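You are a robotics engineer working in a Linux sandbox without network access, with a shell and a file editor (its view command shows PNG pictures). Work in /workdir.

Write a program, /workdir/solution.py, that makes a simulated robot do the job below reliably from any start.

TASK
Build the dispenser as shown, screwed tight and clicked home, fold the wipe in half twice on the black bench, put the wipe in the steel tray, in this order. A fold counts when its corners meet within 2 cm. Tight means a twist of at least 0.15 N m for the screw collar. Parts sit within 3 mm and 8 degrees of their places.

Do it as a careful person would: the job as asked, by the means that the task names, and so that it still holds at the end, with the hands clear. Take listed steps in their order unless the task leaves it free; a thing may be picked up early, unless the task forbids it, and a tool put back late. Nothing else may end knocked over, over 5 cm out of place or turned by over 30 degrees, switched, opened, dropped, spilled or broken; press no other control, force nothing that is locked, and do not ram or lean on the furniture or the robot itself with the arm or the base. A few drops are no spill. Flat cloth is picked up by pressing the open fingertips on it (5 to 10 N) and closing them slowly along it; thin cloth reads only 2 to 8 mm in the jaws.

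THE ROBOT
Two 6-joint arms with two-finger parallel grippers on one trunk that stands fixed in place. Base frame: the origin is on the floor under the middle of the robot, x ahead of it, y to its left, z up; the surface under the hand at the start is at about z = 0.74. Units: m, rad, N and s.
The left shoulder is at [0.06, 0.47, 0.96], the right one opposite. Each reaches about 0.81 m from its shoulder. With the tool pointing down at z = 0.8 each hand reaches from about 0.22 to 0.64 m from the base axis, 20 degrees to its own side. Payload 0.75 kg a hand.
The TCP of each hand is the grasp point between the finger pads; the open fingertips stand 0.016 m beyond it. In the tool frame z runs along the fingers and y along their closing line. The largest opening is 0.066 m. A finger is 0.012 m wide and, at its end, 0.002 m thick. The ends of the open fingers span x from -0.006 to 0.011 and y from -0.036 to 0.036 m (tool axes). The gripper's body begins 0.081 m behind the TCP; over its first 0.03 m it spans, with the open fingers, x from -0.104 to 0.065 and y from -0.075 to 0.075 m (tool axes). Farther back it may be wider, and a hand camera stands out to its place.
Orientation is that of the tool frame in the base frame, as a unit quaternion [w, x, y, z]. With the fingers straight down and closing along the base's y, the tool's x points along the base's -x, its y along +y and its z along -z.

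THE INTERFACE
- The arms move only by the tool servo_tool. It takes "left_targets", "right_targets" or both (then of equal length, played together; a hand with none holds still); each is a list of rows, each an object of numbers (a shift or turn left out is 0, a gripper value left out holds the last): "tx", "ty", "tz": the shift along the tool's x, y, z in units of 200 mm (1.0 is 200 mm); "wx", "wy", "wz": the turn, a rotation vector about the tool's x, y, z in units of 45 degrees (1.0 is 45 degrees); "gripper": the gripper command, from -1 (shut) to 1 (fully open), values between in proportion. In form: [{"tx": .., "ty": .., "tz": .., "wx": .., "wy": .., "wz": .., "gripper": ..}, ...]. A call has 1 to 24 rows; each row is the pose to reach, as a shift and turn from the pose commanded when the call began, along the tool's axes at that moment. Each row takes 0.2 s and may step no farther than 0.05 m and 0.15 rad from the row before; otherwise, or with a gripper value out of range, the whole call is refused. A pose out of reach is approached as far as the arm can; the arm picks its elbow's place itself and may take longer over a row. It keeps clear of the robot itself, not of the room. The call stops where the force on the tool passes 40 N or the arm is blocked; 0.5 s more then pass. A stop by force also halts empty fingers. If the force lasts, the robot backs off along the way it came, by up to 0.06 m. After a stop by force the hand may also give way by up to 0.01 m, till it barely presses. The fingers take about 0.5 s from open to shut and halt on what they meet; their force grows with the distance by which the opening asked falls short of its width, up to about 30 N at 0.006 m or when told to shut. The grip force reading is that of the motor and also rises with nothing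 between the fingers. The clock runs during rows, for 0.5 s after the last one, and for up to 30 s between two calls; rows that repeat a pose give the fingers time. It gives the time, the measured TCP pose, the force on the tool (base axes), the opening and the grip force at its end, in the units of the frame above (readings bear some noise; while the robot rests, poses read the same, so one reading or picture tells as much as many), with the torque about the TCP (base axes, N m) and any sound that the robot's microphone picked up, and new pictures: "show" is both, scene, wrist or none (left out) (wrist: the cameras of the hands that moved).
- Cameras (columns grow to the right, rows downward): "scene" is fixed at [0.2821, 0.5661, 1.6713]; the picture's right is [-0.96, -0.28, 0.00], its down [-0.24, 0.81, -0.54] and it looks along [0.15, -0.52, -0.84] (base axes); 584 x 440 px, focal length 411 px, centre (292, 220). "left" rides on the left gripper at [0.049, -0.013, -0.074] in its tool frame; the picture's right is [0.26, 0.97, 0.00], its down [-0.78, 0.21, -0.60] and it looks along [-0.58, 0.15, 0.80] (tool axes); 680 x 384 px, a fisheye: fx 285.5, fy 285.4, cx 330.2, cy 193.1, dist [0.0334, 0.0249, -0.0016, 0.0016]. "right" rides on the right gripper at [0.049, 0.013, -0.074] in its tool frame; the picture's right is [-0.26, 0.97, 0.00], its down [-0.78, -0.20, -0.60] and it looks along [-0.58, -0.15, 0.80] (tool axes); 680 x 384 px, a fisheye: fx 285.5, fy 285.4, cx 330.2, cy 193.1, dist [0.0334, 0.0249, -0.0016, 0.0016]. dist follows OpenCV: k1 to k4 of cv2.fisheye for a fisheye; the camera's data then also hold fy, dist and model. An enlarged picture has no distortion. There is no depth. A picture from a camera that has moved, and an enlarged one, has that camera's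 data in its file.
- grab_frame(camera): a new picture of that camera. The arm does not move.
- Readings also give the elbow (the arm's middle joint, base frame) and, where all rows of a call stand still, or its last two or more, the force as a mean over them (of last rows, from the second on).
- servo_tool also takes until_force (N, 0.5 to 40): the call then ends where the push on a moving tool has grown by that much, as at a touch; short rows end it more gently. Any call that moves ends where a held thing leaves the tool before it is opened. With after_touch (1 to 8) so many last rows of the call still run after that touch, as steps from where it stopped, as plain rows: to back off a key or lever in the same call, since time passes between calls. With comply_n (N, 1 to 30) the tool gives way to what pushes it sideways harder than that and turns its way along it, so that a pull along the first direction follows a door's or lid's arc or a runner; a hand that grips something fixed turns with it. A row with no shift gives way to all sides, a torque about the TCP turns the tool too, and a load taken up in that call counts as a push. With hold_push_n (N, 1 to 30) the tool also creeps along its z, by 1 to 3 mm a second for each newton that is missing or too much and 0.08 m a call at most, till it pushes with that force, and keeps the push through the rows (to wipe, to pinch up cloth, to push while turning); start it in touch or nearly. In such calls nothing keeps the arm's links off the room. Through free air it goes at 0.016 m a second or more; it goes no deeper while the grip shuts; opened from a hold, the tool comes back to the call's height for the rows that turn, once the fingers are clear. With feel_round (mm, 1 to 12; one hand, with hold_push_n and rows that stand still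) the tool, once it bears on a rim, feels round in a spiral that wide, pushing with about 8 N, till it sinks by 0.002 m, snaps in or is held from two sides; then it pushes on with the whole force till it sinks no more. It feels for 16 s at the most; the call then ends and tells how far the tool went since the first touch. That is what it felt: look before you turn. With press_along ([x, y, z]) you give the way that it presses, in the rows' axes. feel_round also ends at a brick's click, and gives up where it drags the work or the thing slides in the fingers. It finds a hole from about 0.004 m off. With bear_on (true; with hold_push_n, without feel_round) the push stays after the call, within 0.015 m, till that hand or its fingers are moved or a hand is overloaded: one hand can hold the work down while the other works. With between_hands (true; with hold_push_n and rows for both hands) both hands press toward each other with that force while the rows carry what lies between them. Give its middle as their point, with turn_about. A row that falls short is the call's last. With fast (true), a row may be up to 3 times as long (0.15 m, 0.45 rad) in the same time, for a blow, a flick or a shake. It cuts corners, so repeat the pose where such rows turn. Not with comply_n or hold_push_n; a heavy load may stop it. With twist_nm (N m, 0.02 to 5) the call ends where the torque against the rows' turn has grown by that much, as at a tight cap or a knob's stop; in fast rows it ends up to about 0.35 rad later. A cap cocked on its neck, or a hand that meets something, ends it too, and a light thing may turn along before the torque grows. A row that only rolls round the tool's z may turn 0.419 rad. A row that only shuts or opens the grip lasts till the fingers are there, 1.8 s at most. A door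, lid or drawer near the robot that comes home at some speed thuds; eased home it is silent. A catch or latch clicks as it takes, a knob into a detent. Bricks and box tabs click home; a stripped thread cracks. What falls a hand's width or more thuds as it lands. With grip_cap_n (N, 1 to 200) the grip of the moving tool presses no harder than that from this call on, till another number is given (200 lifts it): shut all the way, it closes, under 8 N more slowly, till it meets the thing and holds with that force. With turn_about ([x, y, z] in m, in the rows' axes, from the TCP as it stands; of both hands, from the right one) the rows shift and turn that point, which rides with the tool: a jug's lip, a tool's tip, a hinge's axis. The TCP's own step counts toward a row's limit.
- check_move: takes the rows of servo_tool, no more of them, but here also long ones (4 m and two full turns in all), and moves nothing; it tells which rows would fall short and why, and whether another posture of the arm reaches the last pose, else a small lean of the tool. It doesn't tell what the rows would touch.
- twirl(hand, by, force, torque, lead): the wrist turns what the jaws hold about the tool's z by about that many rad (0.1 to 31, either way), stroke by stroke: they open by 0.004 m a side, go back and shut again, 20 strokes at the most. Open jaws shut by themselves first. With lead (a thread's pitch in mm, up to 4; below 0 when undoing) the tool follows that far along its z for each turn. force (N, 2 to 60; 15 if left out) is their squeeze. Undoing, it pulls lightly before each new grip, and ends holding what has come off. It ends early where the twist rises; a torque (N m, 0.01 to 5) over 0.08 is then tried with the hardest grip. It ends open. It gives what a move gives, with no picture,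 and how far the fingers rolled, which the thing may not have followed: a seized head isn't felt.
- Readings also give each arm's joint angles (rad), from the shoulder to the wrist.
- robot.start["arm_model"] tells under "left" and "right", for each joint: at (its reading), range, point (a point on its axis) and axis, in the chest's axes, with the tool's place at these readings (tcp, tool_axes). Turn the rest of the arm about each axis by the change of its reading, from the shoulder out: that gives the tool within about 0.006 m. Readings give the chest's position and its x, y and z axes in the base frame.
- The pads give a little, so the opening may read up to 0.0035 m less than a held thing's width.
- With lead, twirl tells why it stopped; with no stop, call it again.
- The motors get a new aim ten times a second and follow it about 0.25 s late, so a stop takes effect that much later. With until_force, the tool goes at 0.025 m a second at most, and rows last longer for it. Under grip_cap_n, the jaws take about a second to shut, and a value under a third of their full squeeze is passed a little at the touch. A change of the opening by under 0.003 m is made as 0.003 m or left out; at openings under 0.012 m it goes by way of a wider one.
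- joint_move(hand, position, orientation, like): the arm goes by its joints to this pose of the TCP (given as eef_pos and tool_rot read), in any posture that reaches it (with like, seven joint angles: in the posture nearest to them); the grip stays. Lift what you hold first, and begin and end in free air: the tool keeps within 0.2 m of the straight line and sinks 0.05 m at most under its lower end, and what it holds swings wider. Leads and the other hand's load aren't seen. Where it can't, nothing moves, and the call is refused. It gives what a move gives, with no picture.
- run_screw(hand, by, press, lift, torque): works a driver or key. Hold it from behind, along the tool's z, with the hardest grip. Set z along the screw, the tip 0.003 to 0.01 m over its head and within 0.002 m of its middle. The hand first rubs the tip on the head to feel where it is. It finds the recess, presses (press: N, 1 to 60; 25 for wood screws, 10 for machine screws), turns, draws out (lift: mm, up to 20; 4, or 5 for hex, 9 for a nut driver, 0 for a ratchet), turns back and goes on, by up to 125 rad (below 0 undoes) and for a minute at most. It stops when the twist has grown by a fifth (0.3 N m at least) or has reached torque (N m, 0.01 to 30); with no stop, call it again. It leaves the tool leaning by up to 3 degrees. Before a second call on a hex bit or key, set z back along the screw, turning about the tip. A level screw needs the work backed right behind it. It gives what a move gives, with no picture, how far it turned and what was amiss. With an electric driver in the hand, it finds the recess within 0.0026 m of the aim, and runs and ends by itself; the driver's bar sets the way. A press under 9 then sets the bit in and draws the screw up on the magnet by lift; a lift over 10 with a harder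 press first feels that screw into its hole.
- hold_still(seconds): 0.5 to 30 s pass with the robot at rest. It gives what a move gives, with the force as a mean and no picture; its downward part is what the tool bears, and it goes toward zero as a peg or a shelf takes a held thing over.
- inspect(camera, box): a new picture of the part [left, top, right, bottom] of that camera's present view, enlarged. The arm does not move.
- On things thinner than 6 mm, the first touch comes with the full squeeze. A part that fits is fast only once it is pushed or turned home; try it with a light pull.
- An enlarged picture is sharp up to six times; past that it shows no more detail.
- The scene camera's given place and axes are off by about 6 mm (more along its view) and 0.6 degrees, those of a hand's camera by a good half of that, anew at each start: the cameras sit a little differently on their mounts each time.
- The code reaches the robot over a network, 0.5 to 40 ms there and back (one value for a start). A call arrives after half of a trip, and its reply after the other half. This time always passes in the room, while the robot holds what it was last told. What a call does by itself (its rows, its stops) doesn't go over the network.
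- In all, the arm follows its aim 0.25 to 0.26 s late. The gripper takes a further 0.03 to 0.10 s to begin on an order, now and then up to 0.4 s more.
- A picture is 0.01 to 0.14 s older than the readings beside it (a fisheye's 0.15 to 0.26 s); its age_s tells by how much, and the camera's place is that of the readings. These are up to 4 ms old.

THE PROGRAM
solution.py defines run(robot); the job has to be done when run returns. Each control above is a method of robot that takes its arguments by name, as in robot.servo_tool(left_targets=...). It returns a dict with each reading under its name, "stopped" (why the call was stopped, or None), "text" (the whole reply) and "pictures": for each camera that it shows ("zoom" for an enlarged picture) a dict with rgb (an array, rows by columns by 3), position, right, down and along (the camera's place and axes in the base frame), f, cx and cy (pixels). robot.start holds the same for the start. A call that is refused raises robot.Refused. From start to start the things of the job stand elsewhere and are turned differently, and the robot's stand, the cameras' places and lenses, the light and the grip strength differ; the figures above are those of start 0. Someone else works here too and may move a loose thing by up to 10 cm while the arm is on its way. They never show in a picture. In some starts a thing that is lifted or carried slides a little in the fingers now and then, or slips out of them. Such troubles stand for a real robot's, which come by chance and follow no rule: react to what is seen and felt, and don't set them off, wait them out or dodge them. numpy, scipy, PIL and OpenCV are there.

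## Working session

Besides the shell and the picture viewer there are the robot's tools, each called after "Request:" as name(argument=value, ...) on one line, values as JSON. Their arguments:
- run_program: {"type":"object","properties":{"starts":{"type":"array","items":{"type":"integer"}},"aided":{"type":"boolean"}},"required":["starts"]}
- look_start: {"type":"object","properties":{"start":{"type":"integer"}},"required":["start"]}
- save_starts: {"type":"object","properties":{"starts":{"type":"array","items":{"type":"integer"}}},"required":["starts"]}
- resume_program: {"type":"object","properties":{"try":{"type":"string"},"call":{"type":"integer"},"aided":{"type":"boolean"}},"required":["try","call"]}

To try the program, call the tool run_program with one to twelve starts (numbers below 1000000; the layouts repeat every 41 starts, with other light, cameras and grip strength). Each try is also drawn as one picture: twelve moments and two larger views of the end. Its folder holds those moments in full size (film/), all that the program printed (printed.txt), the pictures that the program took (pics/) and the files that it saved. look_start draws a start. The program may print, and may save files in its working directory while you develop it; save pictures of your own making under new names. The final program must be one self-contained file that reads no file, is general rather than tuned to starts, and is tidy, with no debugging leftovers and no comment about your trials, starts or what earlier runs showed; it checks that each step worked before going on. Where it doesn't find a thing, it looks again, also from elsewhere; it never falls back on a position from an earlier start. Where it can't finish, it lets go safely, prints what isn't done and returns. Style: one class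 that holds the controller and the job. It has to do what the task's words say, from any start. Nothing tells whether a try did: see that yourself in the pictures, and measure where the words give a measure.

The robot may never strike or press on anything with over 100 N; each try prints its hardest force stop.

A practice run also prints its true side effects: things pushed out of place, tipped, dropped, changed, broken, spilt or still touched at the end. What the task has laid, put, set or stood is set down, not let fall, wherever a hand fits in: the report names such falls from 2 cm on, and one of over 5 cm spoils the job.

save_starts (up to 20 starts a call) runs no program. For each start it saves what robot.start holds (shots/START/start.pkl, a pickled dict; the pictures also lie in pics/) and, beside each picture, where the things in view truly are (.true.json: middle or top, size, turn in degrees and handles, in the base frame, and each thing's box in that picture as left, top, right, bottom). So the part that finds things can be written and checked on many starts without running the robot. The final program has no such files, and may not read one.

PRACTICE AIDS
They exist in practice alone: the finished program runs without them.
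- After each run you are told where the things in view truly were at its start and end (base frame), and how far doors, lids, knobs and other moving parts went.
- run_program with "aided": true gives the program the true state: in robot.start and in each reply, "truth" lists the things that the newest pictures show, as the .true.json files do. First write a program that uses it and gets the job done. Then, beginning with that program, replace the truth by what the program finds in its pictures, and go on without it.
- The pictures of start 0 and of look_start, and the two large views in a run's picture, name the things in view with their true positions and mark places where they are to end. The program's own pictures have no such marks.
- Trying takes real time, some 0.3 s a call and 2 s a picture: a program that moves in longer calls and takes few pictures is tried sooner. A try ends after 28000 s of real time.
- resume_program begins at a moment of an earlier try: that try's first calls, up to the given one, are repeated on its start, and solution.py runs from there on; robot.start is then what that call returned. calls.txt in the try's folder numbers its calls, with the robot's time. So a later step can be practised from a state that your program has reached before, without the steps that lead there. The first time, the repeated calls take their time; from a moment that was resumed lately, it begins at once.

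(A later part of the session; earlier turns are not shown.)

Request:
run_program(starts=[1,43,5,47,8,51,11,53,13,14,16,19], aided=true)

```text
start 1: the program ran to its end; ended at 292 s after 167 calls; force stops 0; side effects: none; picture: runs/013_start1/film.png
truly, at the start (base frame, m): dispenser bottle middle [0.46, 0.356, 0.783], turned -137.0 degrees; dispenser pump middle [0.506, 0.121, 0.752], turned 75.0 degrees; travel lock sleeve middle [0.376, 0.367, 0.752], turned -98.0 degrees; screw collar middle [0.593, 0.171, 0.747], turned 10.0 degrees; pump dish middle [0.441, 0.437, 0.75], turned 75.0 degrees; dust cover middle [0.323, 0.267, 0.747], turned -163.0 degrees; wipe middle [0.436, -0.044, 0.74], its own corners [[0.286, 0.12, 0.741], [0.273, -0.183, 0.741], [0.577, -0.201, 0.741], [0.589, 0.101, 0.741]], 100% lying open; black bench top [0.602, 0.0, 0.74], turned -90.0 degrees; tray top [0.46, -0.335, 0.744], turned -90.0 degrees; pump stand middle [0.585, 0.39, 0.779], turned -90.0 degrees; steel tray middle [0.46, -0.335, 0.751], turned -90.0 degrees; dispenser leaflet middle [0.77, 0.227, 0.873], turned -81.0 degrees
truly, at the end (base frame, m): dispenser bottle middle [0.464, 0.244, 0.787], turned 180.0 degrees; dispenser pump middle [0.396, 0.26, 0.758], turned 125.0 degrees; travel lock sleeve middle [0.376, 0.367, 0.752], turned -98.0 degrees; screw collar middle [0.593, 0.171, 0.747], turned 10.0 degrees; pump dish middle [0.441, 0.437, 0.75], turned 75.0 degrees; dust cover middle [0.323, 0.267, 0.747], turned -163.0 degrees; wipe middle [0.436, -0.044, 0.74], its own corners [[0.286, 0.12, 0.741], [0.273, -0.183, 0.741], [0.577, -0.201, 0.741], [0.589, 0.101, 0.741]], 100% lying open; black bench top [0.602, 0.0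, 0.74], turned -90.0 degrees; tray top [0.46, -0.335, 0.744], turned -90.0 degrees; pump stand middle [0.585, 0.39, 0.779], turned -90.0 degrees; steel tray middle [0.46, -0.335, 0.751], turned -90.0 degrees; dispenser leaflet middle [0.77, 0.227, 0.873], turned -81.0 degrees
Trying again: the pump has been moved.
Trying again: the pump has been moved.
Trying again: the pump has been moved.
Trying again: the pump has been moved.
Trying again: the pump has been moved.
lf.persist(self.fit_part, name)
    ~~~~~~~~~~~~^^^^^^^^^^^^^^^^^^^^^
  File "solution.py", line 1141, in persist
    raise Unfinished(mishap) from None
<run_path>.Unfinished: the pump has been moved

start 43: the program ran to its end; ended at 505 s after 315 calls; force stops 0; side effects: none; picture: runs/013_start43/film.png
truly, at the start (base frame, m): dispenser bottle middle [0.442, 0.377, 0.783], turned 32.0 degrees; dispenser pump middle [0.581, 0.506, 0.752], turned 17.0 degrees; travel lock sleeve middle [0.431, 0.303, 0.752], turned -151.0 degrees; screw collar middle [0.703, 0.188, 0.747], turned -161.0 degrees; pump dish middle [0.419, 0.2, 0.75], turned -87.0 degrees; dust cover middle [0.746, 0.503, 0.747], turned 3.0 degrees; wipe middle [0.5, -0.026, 0.74], its own corners [[0.323, 0.108, 0.741], [0.365, -0.191, 0.741], [0.667, -0.155, 0.741], [0.624, 0.145, 0.741]], 100% lying open; black bench top [0.652, 0.0, 0.74], turned -90.0 degrees; tray top [0.51, -0.335, 0.744], turned -90.0 degrees; pump stand middle [0.635, 0.39, 0.779], turned -90.0 degrees; steel tray middle [0.51, -0.335, 0.751], turned -90.0 degrees
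truly, at the end (base frame, m): dispenser bottle middle [0.516, 0.245, 0.787], turned 0.0 degrees; dispenser pump middle [0.516, 0.245, 0.814], turned -5.0 degrees; travel lock sleeve middle [0.517, 0.245, 0.848], turned -156.0 degrees; screw collar middle [0.516, 0.245, 0.828], turned 122.0 degrees; pump dish middle [0.516, 0.245, 0.874], turned -64.0 degrees; dust cover middle [0.516, 0.245, 0.885], turned -62.0 degrees; wipe middle [0.5, -0.026, 0.74], its own corners [[0.323, 0.108, 0.741], [0.365, -0.191, 0.741], [0.667, -0.155, 0.741], [0.624, 0.145, 0.741]], 100% lying open; black bench top [0.652, 0.0, 0.74], turned -90.0 degrees; tray top [0.51, -0.335, 0.744], turned -90.0 degrees; steel tray middle [0.51, -0.335, 0.751], turned -90.0 degrees; pump stand middle [0.635, 0.39, 0.779], turned -90.0 degrees

start 5: the program ran to its end; ended at 518 s after 361 calls; force stops 0; side effects: none; picture: runs/013_start5/film.png
truly, at the start (base frame, m): dispenser bottle middle [0.329, 0.372, 0.783], turned -122.0 degrees; dispenser pump middle [0.407, 0.229, 0.752], turned 114.0 degrees; travel lock sleeve middle [0.506, 0.435, 0.752], turned -59.0 degrees; screw collar middle [0.55, 0.349, 0.747], turned -7.0 degrees; pump dish middle [0.59, 0.232, 0.75], turned -10.0 degrees; dust cover middle [0.525, 0.525, 0.747], turned 112.0 degrees; wipe middle [0.513, 0.013, 0.74], its own corners [[0.36, 0.174, 0.741], [0.353, -0.129, 0.741], [0.657, -0.141, 0.741], [0.663, 0.161, 0.741]], 100% lying open; black bench top [0.602, 0.05, 0.74], turned -90.0 degrees; tray top [0.46, -0.285, 0.744], turned -90.0 degrees; pump stand middle [0.585, 0.44, 0.779], turned -90.0 degrees; steel tray middle [0.46, -0.285, 0.751], turned -90.0 degrees; dispenser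 leaflet middle [0.79, 0.221, 0.873], turned -92.0 degrees
truly, at the end (base frame, m): dispenser bottle middle [0.466, 0.294, 0.787], turned -90.0 degrees; dispenser pump middle [0.467, 0.294, 0.814], turned 159.0 degrees; travel lock sleeve middle [0.506, 0.435, 0.752], turned -59.0 degrees; screw collar middle [0.472, 0.294, 0.857], turned 19.0 degrees; pump dish middle [0.59, 0.232, 0.75], turned -10.0 degrees; dust cover middle [0.525, 0.525, 0.747], turned 112.0 degrees; wipe middle [0.513, 0.013, 0.74], its own corners [[0.36, 0.174, 0.741], [0.353, -0.129, 0.741], [0.657, -0.141, 0.741], [0.663, 0.161, 0.741]], 100% lying open; black bench top [0.602, 0.05, 0.74], turned -90.0 degrees; tray top [0.46, -0.285, 0.744], turned -90.0 degrees; pump stand middle [0.585, 0.44, 0.779], turned -90.0 degrees; steel tray middle [0.46, -0.285, 0.751], turned -90.0 degrees; dispenser leaflet middle [0.79, 0.221, 0.873], turned -92.0 degrees
Trying again: the collar would not go on.
Trying again: the collar is nowhere to be seen.
Trying again: the collar is nowhere to be seen.
Trying again: the collar is nowhere to be seen.
Trying again: the collar is nowhere to be seen.
t(self.fit_part, name)
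    ~~~~~~~~~~~~^^^^^^^^^^^^^^^^^^^^^
  File "solution.py", line 1141, in persist
    raise Unfinished(mishap) from None
<run_path>.Unfinished: the collar is nowhere to be seen

start 47: the program ran to its end; ended at 747 s after 512 calls; force stops 0; side effects: none; picture: runs/013_start47/film.png
truly, at the start (base frame, m): dispenser bottle middle [0.418, 0.241, 0.783], turned 115.0 degrees; dispenser pump middle [0.494, 0.151, 0.753], turned -109.0 degrees; travel lock sleeve middle [0.506, 0.009, 0.752], turned 94.0 degrees; screw collar middle [0.525, 0.301, 0.747], turned -146.0 degrees; pump dish middle [0.373, 0.335, 0.75], turned -58.0 degrees; dust cover middle [0.564, 0.165, 0.747], turned -92.0 degrees; wipe middle [0.559, -0.193, 0.74], its own corners [[0.406, -0.032, 0.741], [0.399, -0.335, 0.741], [0.702, -0.348, 0.741], [0.71, -0.045, 0.741]], 100% lying open; black bench top [0.652, -0.15, 0.74], turned -90.0 degrees; tray top [0.51, -0.485, 0.744], turned -90.0 degrees; pump stand middle [0.635, 0.24, 0.779], turned -90.0 degrees
truly, at the end (base frame, m): dispenser bottle middle [0.515, 0.094, 0.787], turned 90.0 degrees; travel lock sleeve middle [0.515, 0.093, 0.848], turned 109.0 degrees; screw collar middle [0.515, 0.094, 0.828], turned 168.0 degrees; pump dish middle [0.515, 0.094, 0.874], turned -138.0 degrees; dust cover middle [0.509, 0.102, 0.889], turned -63.0 degrees; wipe middle [0.559, -0.193, 0.74], its own corners [[0.406, -0.032, 0.741], [0.399, -0.335, 0.741], [0.702, -0.348, 0.741], [0.71, -0.045, 0.741]], 100% lying open; black bench top [0.652, -0.15, 0.74], turned -90.0 degrees; tray top [0.51, -0.485, 0.744], turned -90.0 degrees; steel tray middle [0.51, -0.485, 0.751], turned -90.0 degrees; pump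 stand middle [0.635, 0.24, 0.779], turned -90.0 degrees
Trying again: the cover would not go on.
Trying again: the cover is nowhere to be seen.
Trying again: the cover is nowhere to be seen.
Trying again: the cover is nowhere to be seen.
Trying again: the cover is nowhere to be seen.
st(self.fit_part, name)
    ~~~~~~~~~~~~^^^^^^^^^^^^^^^^^^^^^
  File "solution.py", line 1141, in persist
    raise Unfinished(mishap) from None
<run_path>.Unfinished: the cover is nowhere to be seen

start 8: the program ran to its end; ended at 502 s after 330 calls; force stops 0; side effects: none; picture: runs/013_start8/film.png
truly, at the start (base frame, m): dispenser bottle middle [0.318, 0.523, 0.783], turned 151.0 degrees; dispenser pump middle [0.603, 0.219, 0.752], turned 102.0 degrees; travel lock sleeve middle [0.605, 0.166, 0.752], turned 161.0 degrees; screw collar middle [0.308, 0.219, 0.747], turned 142.0 degrees; pump dish middle [0.623, 0.351, 0.75], turned -85.0 degrees; dust cover middle [0.41, 0.448, 0.747], turned 9.0 degrees; wipe middle [0.386, 0.023, 0.74], its own corners [[0.211, 0.16, 0.741], [0.248, -0.14, 0.741], [0.551, -0.109, 0.741], [0.513, 0.192, 0.741]], 100% lying open; black bench top [0.552, 0.05, 0.74], turned -90.0 degrees; tray top [0.41, -0.285, 0.744], turned -90.0 degrees; steel tray middle [0.41, -0.285, 0.751], turned -90.0 degrees; pump stand middle [0.535, 0.44, 0.779], turned -90.0 degrees
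truly, at the end (base frame, m): dispenser bottle middle [0.415, 0.296, 0.787], turned 90.0 degrees; travel lock sleeve middle [0.415, 0.296, 0.848], turned 117.0 degrees; screw collar middle [0.415, 0.296, 0.828], turned 145.0 degrees; pump dish middle [0.416, 0.296, 0.874], turned -89.0 degrees; dust cover middle [0.416, 0.296, 0.885], turned -17.0 degrees; wipe middle [0.386, 0.023, 0.74], its own corners [[0.211, 0.16, 0.741], [0.248, -0.14, 0.741], [0.551, -0.109, 0.741], [0.513, 0.192, 0.741]], 100% lying open; black bench top [0.552, 0.05, 0.74], turned -90.0 degrees; tray top [0.41, -0.285, 0.744], turned -90.0 degrees; pump stand middle [0.535, 0.44, 0.779], turned -90.0 degrees; steel tray middle [0.41, -0.285, 0.751], turned -90.0 degrees

start 51: the program ran to its end; ended at 534 s after 369 calls; force stops 0; side effects: none; picture: runs/013_start51/film.png
truly, at the start (base frame, m): dispenser bottle middle [0.302, 0.476, 0.783], turned 58.0 degrees; dispenser pump middle [0.441, 0.232, 0.752], turned 129.0 degrees; travel lock sleeve middle [0.688, 0.432, 0.752], turned -8.0 degrees; screw collar middle [0.253, 0.224, 0.747], turned -118.0 degrees; pump dish middle [0.345, 0.222, 0.75], turned 172.0 degrees; dust cover middle [0.289, 0.317, 0.747], turned -14.0 degrees; wipe middle [0.459, 0.009, 0.74], its own corners [[0.304, 0.168, 0.741], [0.3, -0.134, 0.741], [0.604, -0.144, 0.741], [0.608, 0.159, 0.741]], 100% lying open; black bench top [0.552, 0.05, 0.74], turned -90.0 degrees; tray top [0.41, -0.285, 0.744], turned -90.0 degrees; pump stand middle [0.535, 0.44, 0.779], turned -90.0 degrees; steel tray middle [0.41, -0.285, 0.751], turned -90.0 degrees
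truly, at the end (base frame, m): dispenser bottle middle [0.416, 0.294, 0.787], turned 0.0 degrees; dispenser pump middle [0.416, 0.294, 0.814], turned -167.0 degrees; travel lock sleeve middle [0.416, 0.294, 0.848], turned -62.0 degrees; screw collar middle [0.416, 0.294, 0.828], turned -92.0 degrees; pump dish middle [0.416, 0.294, 0.874], turned -160.0 degrees; dust cover middle [0.416, 0.294, 0.885], turned 6.0 degrees; wipe middle [0.459, 0.009, 0.74], its own corners [[0.304, 0.168, 0.741], [0.3, -0.134, 0.741], [0.604, -0.144, 0.741], [0.608, 0.159, 0.741]], 100% lying open; black bench top [0.552, 0.05, 0.74], turned -90.0 degrees; tray top [0.41, -0.285, 0.744], turned -90.0 degrees; pump stand middle [0.535, 0.44, 0.779], turned -90.0 degrees; steel tray middle [0.41, -0.285, 0.751], turned -90.0 degrees

start 11: the program ran to its end; ended at 519 s after 343 calls; force stops 0; side effects: none; picture: runs/013_start11/film.png
truly, at the start (base frame, m): dispenser bottle middle [0.411, 0.273, 0.783], turned 89.0 degrees; dispenser pump middle [0.558, 0.361, 0.752], turned -143.0 degrees; travel lock sleeve middle [0.418, 0.402, 0.752], turned 121.0 degrees; screw collar middle [0.262, 0.328, 0.747], turned 177.0 degrees; pump dish middle [0.326, 0.084, 0.75], turned 161.0 degrees; dust cover middle [0.329, 0.224, 0.747], turned -159.0 degrees; wipe middle [0.466, -0.102, 0.74], its own corners [[0.312, 0.058, 0.741], [0.307, -0.245, 0.741], [0.611, -0.255, 0.741], [0.615, 0.047, 0.741]], 100% lying open; black bench top [0.552, -0.1, 0.74], turned -90.0 degrees; tray top [0.41, -0.435, 0.744], turned -90.0 degrees; steel tray middle [0.41, -0.435, 0.751], turned -90.0 degrees; pump stand middle [0.535, 0.29, 0.779], turned -90.0 degrees
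truly, at the end (base frame, m): dispenser bottle middle [0.415, 0.145, 0.787], turned 89.0 degrees; dispenser pump middle [0.415, 0.144, 0.814], turned 81.0 degrees; travel lock sleeve middle [0.415, 0.144, 0.848], turned 87.0 degrees; screw collar middle [0.415, 0.145, 0.828], turned 154.0 degrees; pump dish middle [0.415, 0.144, 0.874], turned 171.0 degrees; dust cover middle [0.415, 0.144, 0.886], turned -165.0 degrees; wipe middle [0.466, -0.102, 0.74], its own corners [[0.312, 0.058, 0.741], [0.307, -0.245, 0.741], [0.611, -0.255, 0.741], [0.615, 0.047, 0.741]], 100% lying open; black bench top [0.552, -0.1, 0.74], turned -90.0 degrees; tray top [0.41, -0.435, 0.744], turned -90.0 degrees; steel tray middle [0.41, -0.435, 0.751], turned -90.0 degrees; pump stand middle [0.535, 0.29, 0.779], turned -90.0 degrees; plug-in silencer middle [0.5, 0.812, 0.766], turned -90.0 degrees

start 53: the program ran to its end; ended at 567 s after 392 calls; force stops 0; side effects: none; picture: runs/013_start53/film.png
truly, at the start (base frame, m): dispenser bottle middle [0.494, 0.25, 0.783], turned -178.0 degrees; dispenser pump middle [0.303, 0.32, 0.752], turned 6.0 degrees; travel lock sleeve middle [0.71, 0.487, 0.752], turned -83.0 degrees; screw collar middle [0.389, 0.546, 0.747], turned -62.0 degrees; pump dish middle [0.483, 0.534, 0.75], turned -106.0 degrees; dust cover middle [0.358, 0.46, 0.747], turned 134.0 degrees; wipe middle [0.375, 0.014, 0.74], its own corners [[0.203, 0.154, 0.741], [0.235, -0.147, 0.741], [0.537, -0.12, 0.741], [0.505, 0.18, 0.741]], 100% lying open; black bench top [0.552, 0.05, 0.74], turned -90.0 degrees; tray top [0.41, -0.285, 0.744], turned -90.0 degrees; pump stand middle [0.535, 0.44, 0.779], turned -90.0 degrees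; steel tray middle [0.41, -0.285, 0.751], turned -90.0 degrees; dispenser leaflet middle [0.75, 0.124, 0.873], turned -95.0 degrees
truly, at the end (base frame, m): dispenser bottle middle [0.416, 0.295, 0.787], turned 179.0 degrees; screw collar middle [0.416, 0.295, 0.828], turned -119.0 degrees; dust cover middle [0.416, 0.295, 0.885], turned 146.0 degrees; wipe middle [0.375, 0.014, 0.74], its own corners [[0.203, 0.154, 0.741], [0.235, -0.147, 0.741], [0.537, -0.12, 0.741], [0.505, 0.18, 0.741]], 100% lying open; black bench top [0.552, 0.05, 0.74], turned -90.0 degrees; tray top [0.41, -0.285, 0.744], turned -90.0 degrees; pump stand middle [0.535, 0.44, 0.779], turned -90.0 degrees; steel tray middle [0.41, -0.285, 0.751], turned -90.0 degrees
Trying again: the cover has been moved.

start 13: the program ran to its end; ended at 799 s after 541 calls; force stops 0; side effects: none; picture: runs/013_start13/film.png
truly, at the start (base frame, m): dispenser bottle middle [0.567, 0.309, 0.783], turned 61.0 degrees; dispenser pump middle [0.657, 0.096, 0.752], turned 50.0 degrees; travel lock sleeve middle [0.425, 0.389, 0.752], turned 105.0 degrees; screw collar middle [0.656, 0.394, 0.747], turned 179.0 degrees; pump dish middle [0.446, 0.088, 0.75], turned -73.0 degrees; dust cover middle [0.434, 0.177, 0.747], turned -101.0 degrees; wipe middle [0.525, -0.128, 0.74], its own corners [[0.361, 0.021, 0.741], [0.376, -0.281, 0.741], [0.68, -0.271, 0.741], [0.664, 0.031, 0.741]], 100% lying open; black bench top [0.702, -0.1, 0.74], turned -90.0 degrees; tray top [0.56, -0.435, 0.744], turned -90.0 degrees; brass thumb nut middle [0.515, 0.915, 0.748], turned -90.0 degrees; plug-in silencer middle [0.65, 0.812, 0.766], turned -90.0 degrees; suction cup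 middle [0.65, 0.856, 0.768], turned -90.0 degrees; suction cup middle [0.65, 0.902, 0.768], turned -90.0 degrees
truly, at the end (base frame, m): dispenser bottle middle [0.565, 0.144, 0.787], turned 90.0 degrees; travel lock sleeve middle [0.566, 0.144, 0.848], turned 3.0 degrees; screw collar middle [0.565, 0.144, 0.828], turned 126.0 degrees; pump dish middle [0.565, 0.145, 0.874], turned -100.0 degrees; dust cover middle [0.565, 0.144, 0.886], turned -148.0 degrees; wipe middle [0.525, -0.128, 0.74], its own corners [[0.361, 0.021, 0.741], [0.376, -0.281, 0.741], [0.68, -0.271, 0.741], [0.664, 0.031, 0.741]], 100% lying open; black bench top [0.702, -0.1, 0.74], turned -90.0 degrees; tray top [0.56, -0.435, 0.744], turned -90.0 degrees; steel tray middle [0.56, -0.435, 0.751], turned -90.0 degrees; pump stand middle [0.685, 0.29, 0.779], turned -90.0 degrees
Trying again: the cover would not go on.
Trying again: the cover is nowhere to be seen.
Trying again: the cover is nowhere to be seen.
Trying again: the cover is nowhere to be seen.
Trying again: the cover is nowhere to be seen.
st(self.fit_part, name)
    ~~~~~~~~~~~~^^^^^^^^^^^^^^^^^^^^^
  File "solution.py", line 1141, in persist
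    raise Unfinished(mishap) from None
<run_path>.Unfinished: the cover is nowhere to be seen

start 14: the program ran to its end; ended at 498 s after 311 calls; force stops 0; side effects: none; picture: runs/013_start14/film.png
truly, at the start (base frame, m): dispenser bottle middle [0.306, 0.151, 0.783], turned 109.0 degrees; dispenser pump middle [0.588, 0.098, 0.752], turned -45.0 degrees; travel lock sleeve middle [0.456, 0.375, 0.752], turned 160.0 degrees; screw collar middle [0.578, 0.156, 0.747], turned 71.0 degrees; pump dish middle [0.403, 0.11, 0.75], turned -37.0 degrees; dust cover middle [0.628, 0.421, 0.747], turned -109.0 degrees; wipe middle [0.51, -0.129, 0.74], its own corners [[0.363, 0.037, 0.741], [0.345, -0.265, 0.741], [0.648, -0.289, 0.741], [0.666, 0.013, 0.741]], 100% lying open; black bench top [0.602, -0.1, 0.74], turned -90.0 degrees; tray top [0.46, -0.435, 0.744], turned -90.0 degrees; steel tray middle [0.46, -0.435, 0.751], turned -90.0 degrees
truly, at the end (base frame, m): dispenser bottle middle [0.464, 0.146, 0.787], turned 90.0 degrees; dispenser pump middle [0.464, 0.147, 0.814], turned -55.0 degrees; travel lock sleeve middle [0.464, 0.146, 0.848], turned 146.0 degrees; screw collar middle [0.464, 0.146, 0.828], turned 61.0 degrees; pump dish middle [0.464, 0.147, 0.874], turned -17.0 degrees; dust cover middle [0.466, 0.146, 0.888], turned -148.0 degrees; wipe middle [0.51, -0.129, 0.74], its own corners [[0.363, 0.037, 0.741], [0.345, -0.265, 0.741], [0.648, -0.289, 0.741], [0.666, 0.013, 0.741]], 100% lying open; black bench top [0.602, -0.1, 0.74], turned -90.0 degrees; tray top [0.46, -0.435, 0.744], turned -90.0 degrees; steel tray middle [0.46, -0.435, 0.751], turned -90.0 degrees; pump stand middle [0.585,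 0.29, 0.779], turned -90.0 degrees

start 16: the program ran to its end; ended at 576 s after 387 calls; force stops 0; side effects: none; picture: runs/013_start16/film.png
truly, at the start (base frame, m): dispenser bottle middle [0.69, 0.467, 0.783], turned 1.0 degrees; dispenser pump middle [0.349, 0.534, 0.752], turned 19.0 degrees; travel lock sleeve middle [0.596, 0.204, 0.752], turned -46.0 degrees; screw collar middle [0.377, 0.346, 0.747], turned 109.0 degrees; pump dish middle [0.306, 0.214, 0.75], turned -11.0 degrees; dust cover middle [0.674, 0.102, 0.747], turned 24.0 degrees; wipe middle [0.485, -0.025, 0.74], its own corners [[0.328, 0.132, 0.741], [0.329, -0.171, 0.741], [0.633, -0.175, 0.741], [0.631, 0.127, 0.741]], 100% lying open; black bench top [0.602, 0.0, 0.74], turned -90.0 degrees; tray top [0.46, -0.335, 0.744], turned -90.0 degrees; pump stand middle [0.585, 0.39, 0.779], turned -90.0 degrees; steel tray middle [0.46, -0.335, 0.751], turned -90.0 degrees
truly, at the end (base frame, m): dispenser bottle middle [0.465, 0.245, 0.787], turned -91.0 degrees; dispenser pump middle [0.464, 0.245, 0.814], turned 157.0 degrees; travel lock sleeve middle [0.463, 0.245, 0.848], turned -49.0 degrees; screw collar middle [0.465, 0.245, 0.828], turned 90.0 degrees; pump dish middle [0.464, 0.245, 0.874], turned 4.0 degrees; dust cover middle [0.464, 0.245, 0.885], turned -56.0 degrees; wipe middle [0.485, -0.025, 0.74], its own corners [[0.328, 0.132, 0.741], [0.329, -0.171, 0.741], [0.633, -0.175, 0.741], [0.631, 0.127, 0.741]], 100% lying open; black bench top [0.602, 0.0, 0.74], turned -90.0 degrees; steel tray middle [0.46, -0.335, 0.751], turned -90.0 degrees; pump stand middle [0.585, 0.39, 0.779], turned -90.0 degrees
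Trying again: the sleeve has been moved.

start 19: the program ran to its end; ended at 304 s after 197 calls; force stops 0; side effects: none; picture: runs/013_start19/film.png
truly, at the start (base frame, m): dispenser bottle middle [0.361, 0.34, 0.783], turned -123.0 degrees; dispenser pump middle [0.552, 0.399, 0.752], turned -162.0 degrees; travel lock sleeve middle [0.66, 0.157, 0.752], turned 83.0 degrees; screw collar middle [0.471, 0.376, 0.747], turned -37.0 degrees; pump dish middle [0.46, 0.258, 0.75], turned -101.0 degrees; dust cover middle [0.647, 0.241, 0.747], turned 76.0 degrees; wipe middle [0.525, -0.056, 0.74], its own corners [[0.366, 0.099, 0.741], [0.37, -0.204, 0.741], [0.674, -0.205, 0.741], [0.67, 0.098, 0.741]], 100% lying open; black bench top [0.652, 0.0, 0.74], turned -90.0 degrees; pump stand middle [0.635, 0.39, 0.779], turned -90.0 degrees
truly, at the end (base frame, m): dispenser bottle middle [0.606, 0.255, 0.768], turned -92.0 degrees; dispenser pump middle [0.552, 0.399, 0.752], turned -162.0 degrees; travel lock sleeve middle [0.66, 0.157, 0.752], turned 83.0 degrees; screw collar middle [0.471, 0.376, 0.747], turned -37.0 degrees; pump dish middle [0.46, 0.258, 0.75], turned -101.0 degrees; dust cover middle [0.661, 0.241, 0.748], turned 76.0 degrees; wipe middle [0.525, -0.056, 0.74], its own corners [[0.366, 0.099, 0.741], [0.37, -0.204, 0.741], [0.674, -0.205, 0.741], [0.67, 0.098, 0.741]], 100% lying open; black bench top [0.652, 0.0, 0.74], turned -90.0 degrees; tray top [0.51, -0.335, 0.744], turned -90.0 degrees; pump stand middle [0.635, 0.39, 0.779], turned -90.0 degrees; dispenser leaflet middle [0.826, 0.082, 0.873], turned -87.0 degrees; steel tray middle [0.51, -0.335, 0.751], turned -90.0 degrees
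Trying again: the bottle would not go on.
Trying again: the bottle has been moved.
Trying again: the bottle has been moved.
Trying again: the bottle has been moved.
Trying again: the bottle has been moved.
.fit_part, name)
    ~~~~~~~~~~~~^^^^^^^^^^^^^^^^^^^^^
  File "solution.py", line 1141, in persist
    raise Unfinished(mishap) from None
<run_path>.Unfinished: the bottle was not between the fingers
```

```bash
cd /workdir && ls && wc -l src/*.py dev/*.py tools/*.py
```

```text
dev
pics
runs
shots
solution.py
src
start0
tmp
tools
   103 src/00_head.py
    72 src/05_shapes.py
    79 src/06_parts.py
    34 src/10_class.py
   216 src/20_arm.py
   226 src/30_vision.py
   199 src/40_survey.py
   101 src/50_plan.py
   432 src/60_build.py
     6 dev/asm1.py
    53 dev/cloth1.py
    27 dev/grip1.py
    15 dev/survey0.py
    55 dev/util.py
    86 tools/ba.py
     6 tools/build.py
  1462 tools/core.py
     9 tools/ed.py
    29 tools/kin.py
    15 tools/lay.py
    17 tools/models.py
    15 tools/mont.py
    34 tools/off.py
  3291 total
```

```bash
cd /workdir && cat src/00_head.py src/05_shapes.py src/06_parts.py src/10_class.py
```

```text
"""Build the alcohol dispenser, fold the wipe twice and lay it in the steel tray.

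Poses are 4 x 4 matrices in the base frame; units are m, rad and N.
"""
from types import SimpleNamespace as Record

import cv2
import numpy as np
from scipy import ndimage
from scipy.spatial import ConvexHull, cKDTree
from scipy.spatial.transform import Rotation

X, Y, Z = np.eye(3)
BENCH = 0.74                # height of the bench top
FINGERTIP = 0.016           # how far the fingertips stand beyond the TCP
OPENING = 0.066             # largest opening of the jaws
PARTS_AREA = (0.50, 0.27), (0.31, 0.37)     # middle and half sizes of where things are looked for
WIPE_AREA = (0.48, -0.08), (0.20, 0.28)
TRAY_AREA = (0.48, -0.38), (0.20, 0.24)
LEAFLET_AREA = (0.82, 0.15), (0.16, 0.30)
STATIONS = {    # where the hands look from: x, y, z, yaw, lean and the azimuth of the lean
    'left': [(0.36, 0.24, 0.98, 0.0, 0.2, 3.1), (0.42, 0.12, 0.97, 0.9, 0.3, -1.6), (0.52, 0.32, 0.96, 1.3, 0.35, -0.3),
             (0.55, 0.46, 0.97, 0.1, 0.2, 3.1), (0.34, 0.50, 0.97, -0.4, 0.35, 2.8), (0.33, 0.35, 0.96, -1.6, 0.25, 1.6),
             (0.56, 0.33, 0.95, -2.1, 0.35, 0.3), (0.47, 0.13, 0.98, -0.6, 0.1, -0.6), (0.44, 0.38, 0.98, 0.0, 0.1, 3.1)],
    'right': [(0.42, -0.35, 0.98, -0.9, 0.2, 2.2), (0.42, -0.42, 0.98, 0.6, 0.25, -2.2),
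              (0.52, -0.22, 0.97, 1.7, 0.3, -0.5), (0.36, -0.12, 1.0, 1.2, 0.25, -2.4),
              (0.40, -0.06, 1.0, 0.0, 0.15, 2.5), (0.50, -0.05, 0.96, -1.2, 0.35, 1.2)]}
ROW_KEYS = ('tx', 'ty', 'tz', 'wx', 'wy', 'wz')


def unit(v):
    v = np.asarray(v, float)
    return v / np.maximum(np.linalg.norm(v, axis=-1, keepdims=True), 1e-12)


def norm(v):
    return np.linalg.norm(v, axis=-1)


def wrap(angle, period=2 * np.pi):
    return (angle + period / 2) % period - period / 2


def heading(angle):
    return np.array([np.cos(angle), np.sin(angle), 0.0])


def azimuth(v):
    return np.arctan2(v[1], v[0])


def turn(vector):
    """Rotation matrix of a rotation vector."""
    return cv2.Rodrigues(np.asarray(vector, float))[0]


def turn_vector(matrix):
    return Rotation.from_matrix(matrix).as_rotvec()


def angle_between(A, B):
    return np.arccos(np.clip((np.sum(A[:3, :3] * B[:3, :3]) - 1) / 2, -1, 1))


def pose(position=(0, 0, 0), rotation=np.eye(3)):
    T = np.eye(4)
    T[:3, :3], T[:3, 3] = rotation, position
    return T


def inverse(T):
    return pose(-T[:3, :3].T @ T[:3, 3], T[:3, :3].T)


def apply(T, points):
    return np.asarray(points) @ T[:3, :3].T + T[:3, 3]


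def shifted(T, shift):
    return pose(T[:3, 3] + shift, T[:3, :3])


def turned(T, vector, centre=None):
    """The pose turned by a rotation vector (base axes) about a point, by default its own origin."""
    centre = T[:3, 3] if centre is None else centre
    R = turn(vector)
    return pose(centre + R @ (T[:3, 3] - centre), R @ T[:3, :3])


def offset(A, B, point=(0, 0, 0)):
    """How far a point that rides with a pose shifts, and how far the pose turns, from A to B."""
    return np.r_[apply(B, point) - apply(A, point), turn_vector(B[:3, :3] @ A[:3, :3].T)]


def swing(a, b):
    """Shortest rotation vector that takes direction a to direction b."""
    axis = np.cross(a, b)
    return unit(axis) * np.arctan2(norm(axis), np.dot(a, b))


def downward(yaw, lean=0.0, toward=0.0):
    """Tool axes with the fingers down, turned by yaw, the fingers then leant toward an azimuth."""
    return turn(np.cross(heading(toward), Z) * lean) @ turn(Z * yaw) @ np.diag([-1.0, 1.0, -1.0])


def ring(z, radius, half=(0, 0), centre=(0, 0), count=48):
    """A circle at height z, or a rectangle with corners of that radius; given in mm."""
    angles = (np.arange(count) + 0.5) * 2 * np.pi / count
    spokes = np.c_[np.cos(angles), np.sin(angles)]
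    return np.c_[spokes * radius + np.sign(spokes) * half + centre, np.full(count, z)] / 1000


def lathe(*profile, half=(0, 0)):
    """Vertices of a convex body from (z, radius) pairs in mm."""
    return np.vstack([ring(z, radius, half) for z, radius in profile])


def block(xs, ys, zs):
    return np.array([[x, y, z] for x in xs for y in ys for z in zs]) / 1000


def faces(vertices):
    return np.unique(ConvexHull(vertices).equations.round(6), axis=0)


def surface_points(vertices, spacing):
    """Points spread over a convex body."""
    points = []
    for a, b, c in vertices[ConvexHull(vertices).simplices]:
        count = int(max(norm(b - a), norm(c - a)) / spacing) + 1
        points += [a + ((b - a) * i + (c - a) * k) / count for i in range(count + 1) for k in range(count + 1 - i)]
    return np.array(points)[np.unique(np.round(np.array(points) / spacing), axis=0, return_index=True)[1]]


def shape(bodies, lines=(), sunk=(), mouth=None, middle=0.0, hue=None, marks=(), blur=1.2, sides=0,
          rest=np.eye(4)):
    """Convex bodies, the edges drawn on them, and edges seen only through a round mouth (z, radius).

    marks are loops inside which it is brighter or more coloured (1) or darker (-1), true to within blur.
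    rest is its pose on a level surface; it then looks the same from so many sides (0: from all).
    """
    corners, middle = np.vstack([*bodies, *lines]), Z * middle / 1000
    size = norm(corners - middle).max()
    skin = np.vstack([surface_points(body, max(0.004, size / 14)) for body in bodies] or lines)
    return Record(bodies=bodies, faces=[faces(body) for body in bodies], lines=list(lines), sunk=list(sunk),
                  mouth=mouth, middle=middle, hue=hue, marks=marks, blur=blur / 1000, sides=sides, rest=rest,
                  corners=corners, size=size, skin=skin)


def depth_in(form, T, point):
    """How deep a point lies inside a shape at this pose; below zero it is outside."""
    local = np.r_[apply(inverse(T), point), 1]
    return max((-(planes @ local).max() for planes in form.faces), default=-1.0)


def pierces(planes, points, eye, skin=0.00015, behind=0.0):
    """Which lines of sight, from the eye to the points and so far behind them, pass through a convex body."""
    way = eye - points
    height = points @ planes[:, :3].T + planes[:, 3] + skin
    slope = way @ planes[:, :3].T
    cut = -height / np.where(np.abs(slope) < 1e-12, 1e-12, slope)
    enter = np.maximum(np.where(slope <= -1e-12, cut, -np.inf).max(1), -behind / norm(way))
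    leave = np.minimum(np.where(slope > -1e-12, cut, np.inf).min(1), 1.0)
    return enter < leave


def resample(loop, spacing):
    """Evenly spaced points and tangents along a closed polygon."""
    steps = np.roll(loop, -1, axis=0) - loop
    ends = np.cumsum(norm(steps))
    count = max(8, int(ends[-1] / spacing))
    along = (np.arange(count) + 0.5) * ends[-1] / count
    i = np.searchsorted(ends, along)
    tangents = unit(steps[i])
    return loop[i] + steps[i] - tangents * (ends[i] - along)[:, None], tangents
def square(z, half):
    return ring(z, 0, (half, half), count=4)


def labels(half_width, distance, heights):
    """Outlines of the bands of a label on each of four walls."""
    return [np.array([[distance, -half_width, low], [distance, half_width, low], [distance, half_width, high],
                      [distance, -half_width, high]]) / 1000 @ turn(Z * wall * np.pi / 2).T
            for wall in range(4) for low, high in zip(heights, heights[1:])]


FORMS = {
    'bottle': shape([np.vstack([lathe((0, 1.9), (2, 3.85), (67.3, 3.85), (69.3, 2.35), half=(22.2, 22.2)),
                                ring(72, 15.1)]), lathe((72, 15.1), (85, 15.2), (85.9, 14.7))],
                    [ring(85.9, 9)] + labels(20.1, 26.15, (27.6, 53.3, 59.8)), middle=43, hue=(34, 14), sides=4,
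                    marks=[(square(62, 27), 1)], blur=4),
    'pump': shape([lathe((-72.4, 2.8), (-30.2, 2.8)), lathe((-30.2, 2.8), (-24.1, 7.6), (0, 7.6)),
                   lathe((0, 14.5), (2.1, 14.5)), lathe((2.1, 6.2), (33.2, 6.2), (33.7, 5.7)),
                   lathe((33.7, 3.2), (40, 3.2), (40.5, 2.7))], middle=-16, sides=1,
                  rest=pose(Z * 0.0143, turn(Y * np.radians(80.9))),
                  marks=[(ring(7, 0, (21, 2.8), (-50, 0), 4), 1), (ring(13, 0, (13, 7.6), (-14, 0), 4), 1),
                         (ring(13, 0, (2, 14), (1, 0), 4), 1), (ring(18, 0, (16, 4), (20, 0), 4), 1)]),
    'stem': shape([lathe((33.7, 3.2), (39.3, 3.2), (40.5, 2))], [ring(40.5, 2), ring(39.3, 3.2), ring(33.7, 5.45)],
                  middle=36),
    'collar': shape([lathe((0, 20.9), (10.8, 20.9), (13.1, 20.6), (13.8, 20.3))], [ring(13.7, 20.4), ring(13.8, 7.35)],
                    middle=7, hue=(0, 16), marks=[(ring(10, 21), 1)], blur=3),
    'sleeve': shape([lathe((0, 10.5), (0.6, 11.15), (24.5, 11.15), (25.1, 10.55))],
                    [ring(25.1, 10.55), ring(25.1, 7.4), ring(24.5, 6.8)], [ring(0.6, 6.8)], mouth=(0.0245, 0.0065),
                    middle=12.5, hue=(152, 25), marks=[(ring(16, 12), 1)], blur=3),
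    'dish': shape([lathe((0, 7), (8.5, 22.8), (20, 23.55))],
                  [ring(20, 23.55), ring(20, 22.2)], [ring(13.5, 17)], mouth=(0.02, 0.0217), middle=14,
                  marks=[(ring(20, 23.5), 1)]),
    'cover': shape([lathe((0, 27.2), (12.2, 27.2), (13.95, 26.45), (14.7, 24.7))], middle=7.5, hue=(214, 20),
                   marks=[(ring(10, 27.5), 1)], blur=3),
    'nest': shape([block((-32, 32), (-46.2, 46.2), (0, 1.6)), block((-32.1, 32.1), (-32.1, 32.1), (1.6, 21.5))],
                  [square(21.5, 32.1), square(21.5, 28)], middle=15, sides=2,
                  marks=[(square(21.5, 32), 1), (ring(1.6, 0, (32, 46), count=4), 1)]),
    'stand': shape([lathe((0, 28), (4.8, 28)), lathe((4.8, 14), (78.9, 14))],
                   [ring(4.8, 28), ring(78.9, 14), ring(78.9, 9.1)], middle=40,
                   marks=[(ring(4.8, 28), 1), (ring(78.9, 14), 1), (ring(78.9, 9.1), -1)]),
    'tray': shape([lathe((0, 6), (22, 10), half=(100, 100))], [ring(22, 10, (100, 100))], middle=11, sides=4,
                  marks=[(ring(22, 10, (100, 100)), 1)], blur=4),
    'leaflet': shape([np.vstack([block((-96, 96), (-210, 210), (0,)), block((-2, 2), (-210, 210), (265,))])],
                     middle=100, sides=2, marks=[(ring(0, 0, (96, 210), count=4), 1)], blur=5),
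    'wipe': shape([block((-152, 152), (-152, 152), (0, 1))], hue=(195, 30), sides=4, marks=[(square(1, 152), 1)],
                  blur=12),
    'corner': shape([], [np.array([[0, 0, 1], [22, 0, 1], [0, 0, 1], [0, 22, 1]]) / 1000], middle=1, sides=1,
                    marks=[(np.array([[0, 0, 1], [30, 0, 1], [0, 30, 1]]) / 1000, 1.6)], blur=1.5),
}

# The hand in its tool frame; the finger is the one on the side of +y, with the jaws shut.
FINGER = [np.vstack([block((-1, 9), (0, 2), (16,)), block((-27, 20), (6, 25), (-50,))]),
          block((-28, 28), (6, 27), (-78, -47))]
PALM = [block((-22, 22), (-78, 78), (-108, -75)), block((15, 66), (-26, 26), (-97, -68)),
        block((-117, -20), (-27, 27), (-142, -94)), block((-42, 42), (-42, 42), (-250, -85))]
PAD = np.array([0.0035, 0, 0.012])       # middle of the gripping ends of the fingers
HUB = np.array([0, 0, 0.012])            # the point between them that stays put when the wrist rolls
TIP = np.array([0.004, 0, FINGERTIP])    # middle of the fingertips
FINGER_FACES, PALM_FACES = [faces(body) for body in FINGER], [faces(body) for body in PALM]
ROBOT_STAND = surface_points(block((120, 185), (-620, 620), (740, 835)), 0.02)

# Where a part may be gripped: height on its axis and width there. It is fitted with the first of these grips.
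GRIPS = {'bottle': [(0.078, 0.029)], 'pump': [(0.019, 0.012), (-0.014, 0.0145), (-0.040, 0.005)],
         'collar': [(0.007, 0.040)], 'sleeve': [(0.014, 0.021)], 'dish': [(0.014, 0.046)], 'cover': [(0.007, 0.053)]}

# The dispenser from the bottom up. A part is aimed at onto, to within play, and ends seat above that one's origin. So
# far above the seat it clears the work (clear) and may catch on an edge (rim). A push fit is pressed at its floor.
STEPS = {
    'bottle': Record(onto='nest', play=0.003, seat=0.004, clear=0.0175, rim=0.0175, floor=None),
    'pump': Record(onto='bottle', play=0.006, seat=0.086, clear=0.0725, rim=0.0725, floor=None),
    'collar': Record(onto='stem', play=0.0018, seat=-0.003, clear=0.0435, rim=0.025, floor=None),
    'sleeve': Record(onto='stem', play=0.0016, seat=0.005, clear=0.0355, rim=0.0287, floor=None),
    'dish': Record(onto='stem', play=0.0015, seat=0.0337, clear=0.0068, rim=0.0068, floor=0.0135),
    'cover': Record(onto='dish', play=0.002, seat=0.0137, clear=0.0063, rim=0.0063, floor=0.0147),
}
AWKWARD = 5.0                   # a part whose grasp costs more than this is first moved to a better spot
LEAD = 0.003 / (2 * np.pi)      # how far the collar sinks for each radian
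COLLAR_HOME = -0.009            # its height over the pump's origin when it is right down



# What may be wrong with an arm's readings, as standard deviations: joint zeros, place of the shoulder,
# place and turn of the camera on the hand.
ARM_ERRORS = np.array([0.012, 0.008, 0.008, 0.05, 0.04, 0.055] + [0.007] * 3 + [0.004] * 3 + [0.006] * 3)
STIFFNESS = np.array([43, 265, 227, 10, 37, 10.4])     # of the joints, N m per rad


class Unfinished(Exception):
    """A step of the job can't be done."""


class Mishap(Exception):
    """Something has gone wrong that another attempt may put right."""


class DispenserJob:
    """The controller and the job."""

    def __init__(self, robot):
        self.robot = robot
        self.left, self.right = self.arms = [self.describe_arm(name) for name in ('left', 'right')]
        self.places = {}        # where each thing that isn't in a hand stands
        self.sightings = []     # what the cameras have seen of these places
        self.missing = {}       # where things that have gone astray were last
        self.built = []         # the parts that are in their places
        self.ground = None      # outline of the part of the bench where they stood
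        self.sounds = ''        # what the microphone has picked up during the present step

    @staticmethod
    def given_pose(picture):
        axes = np.array([picture['right'], picture['down'], picture['along']]).T
        return pose(picture['position'], Rotation.from_matrix(axes).as_matrix())
```

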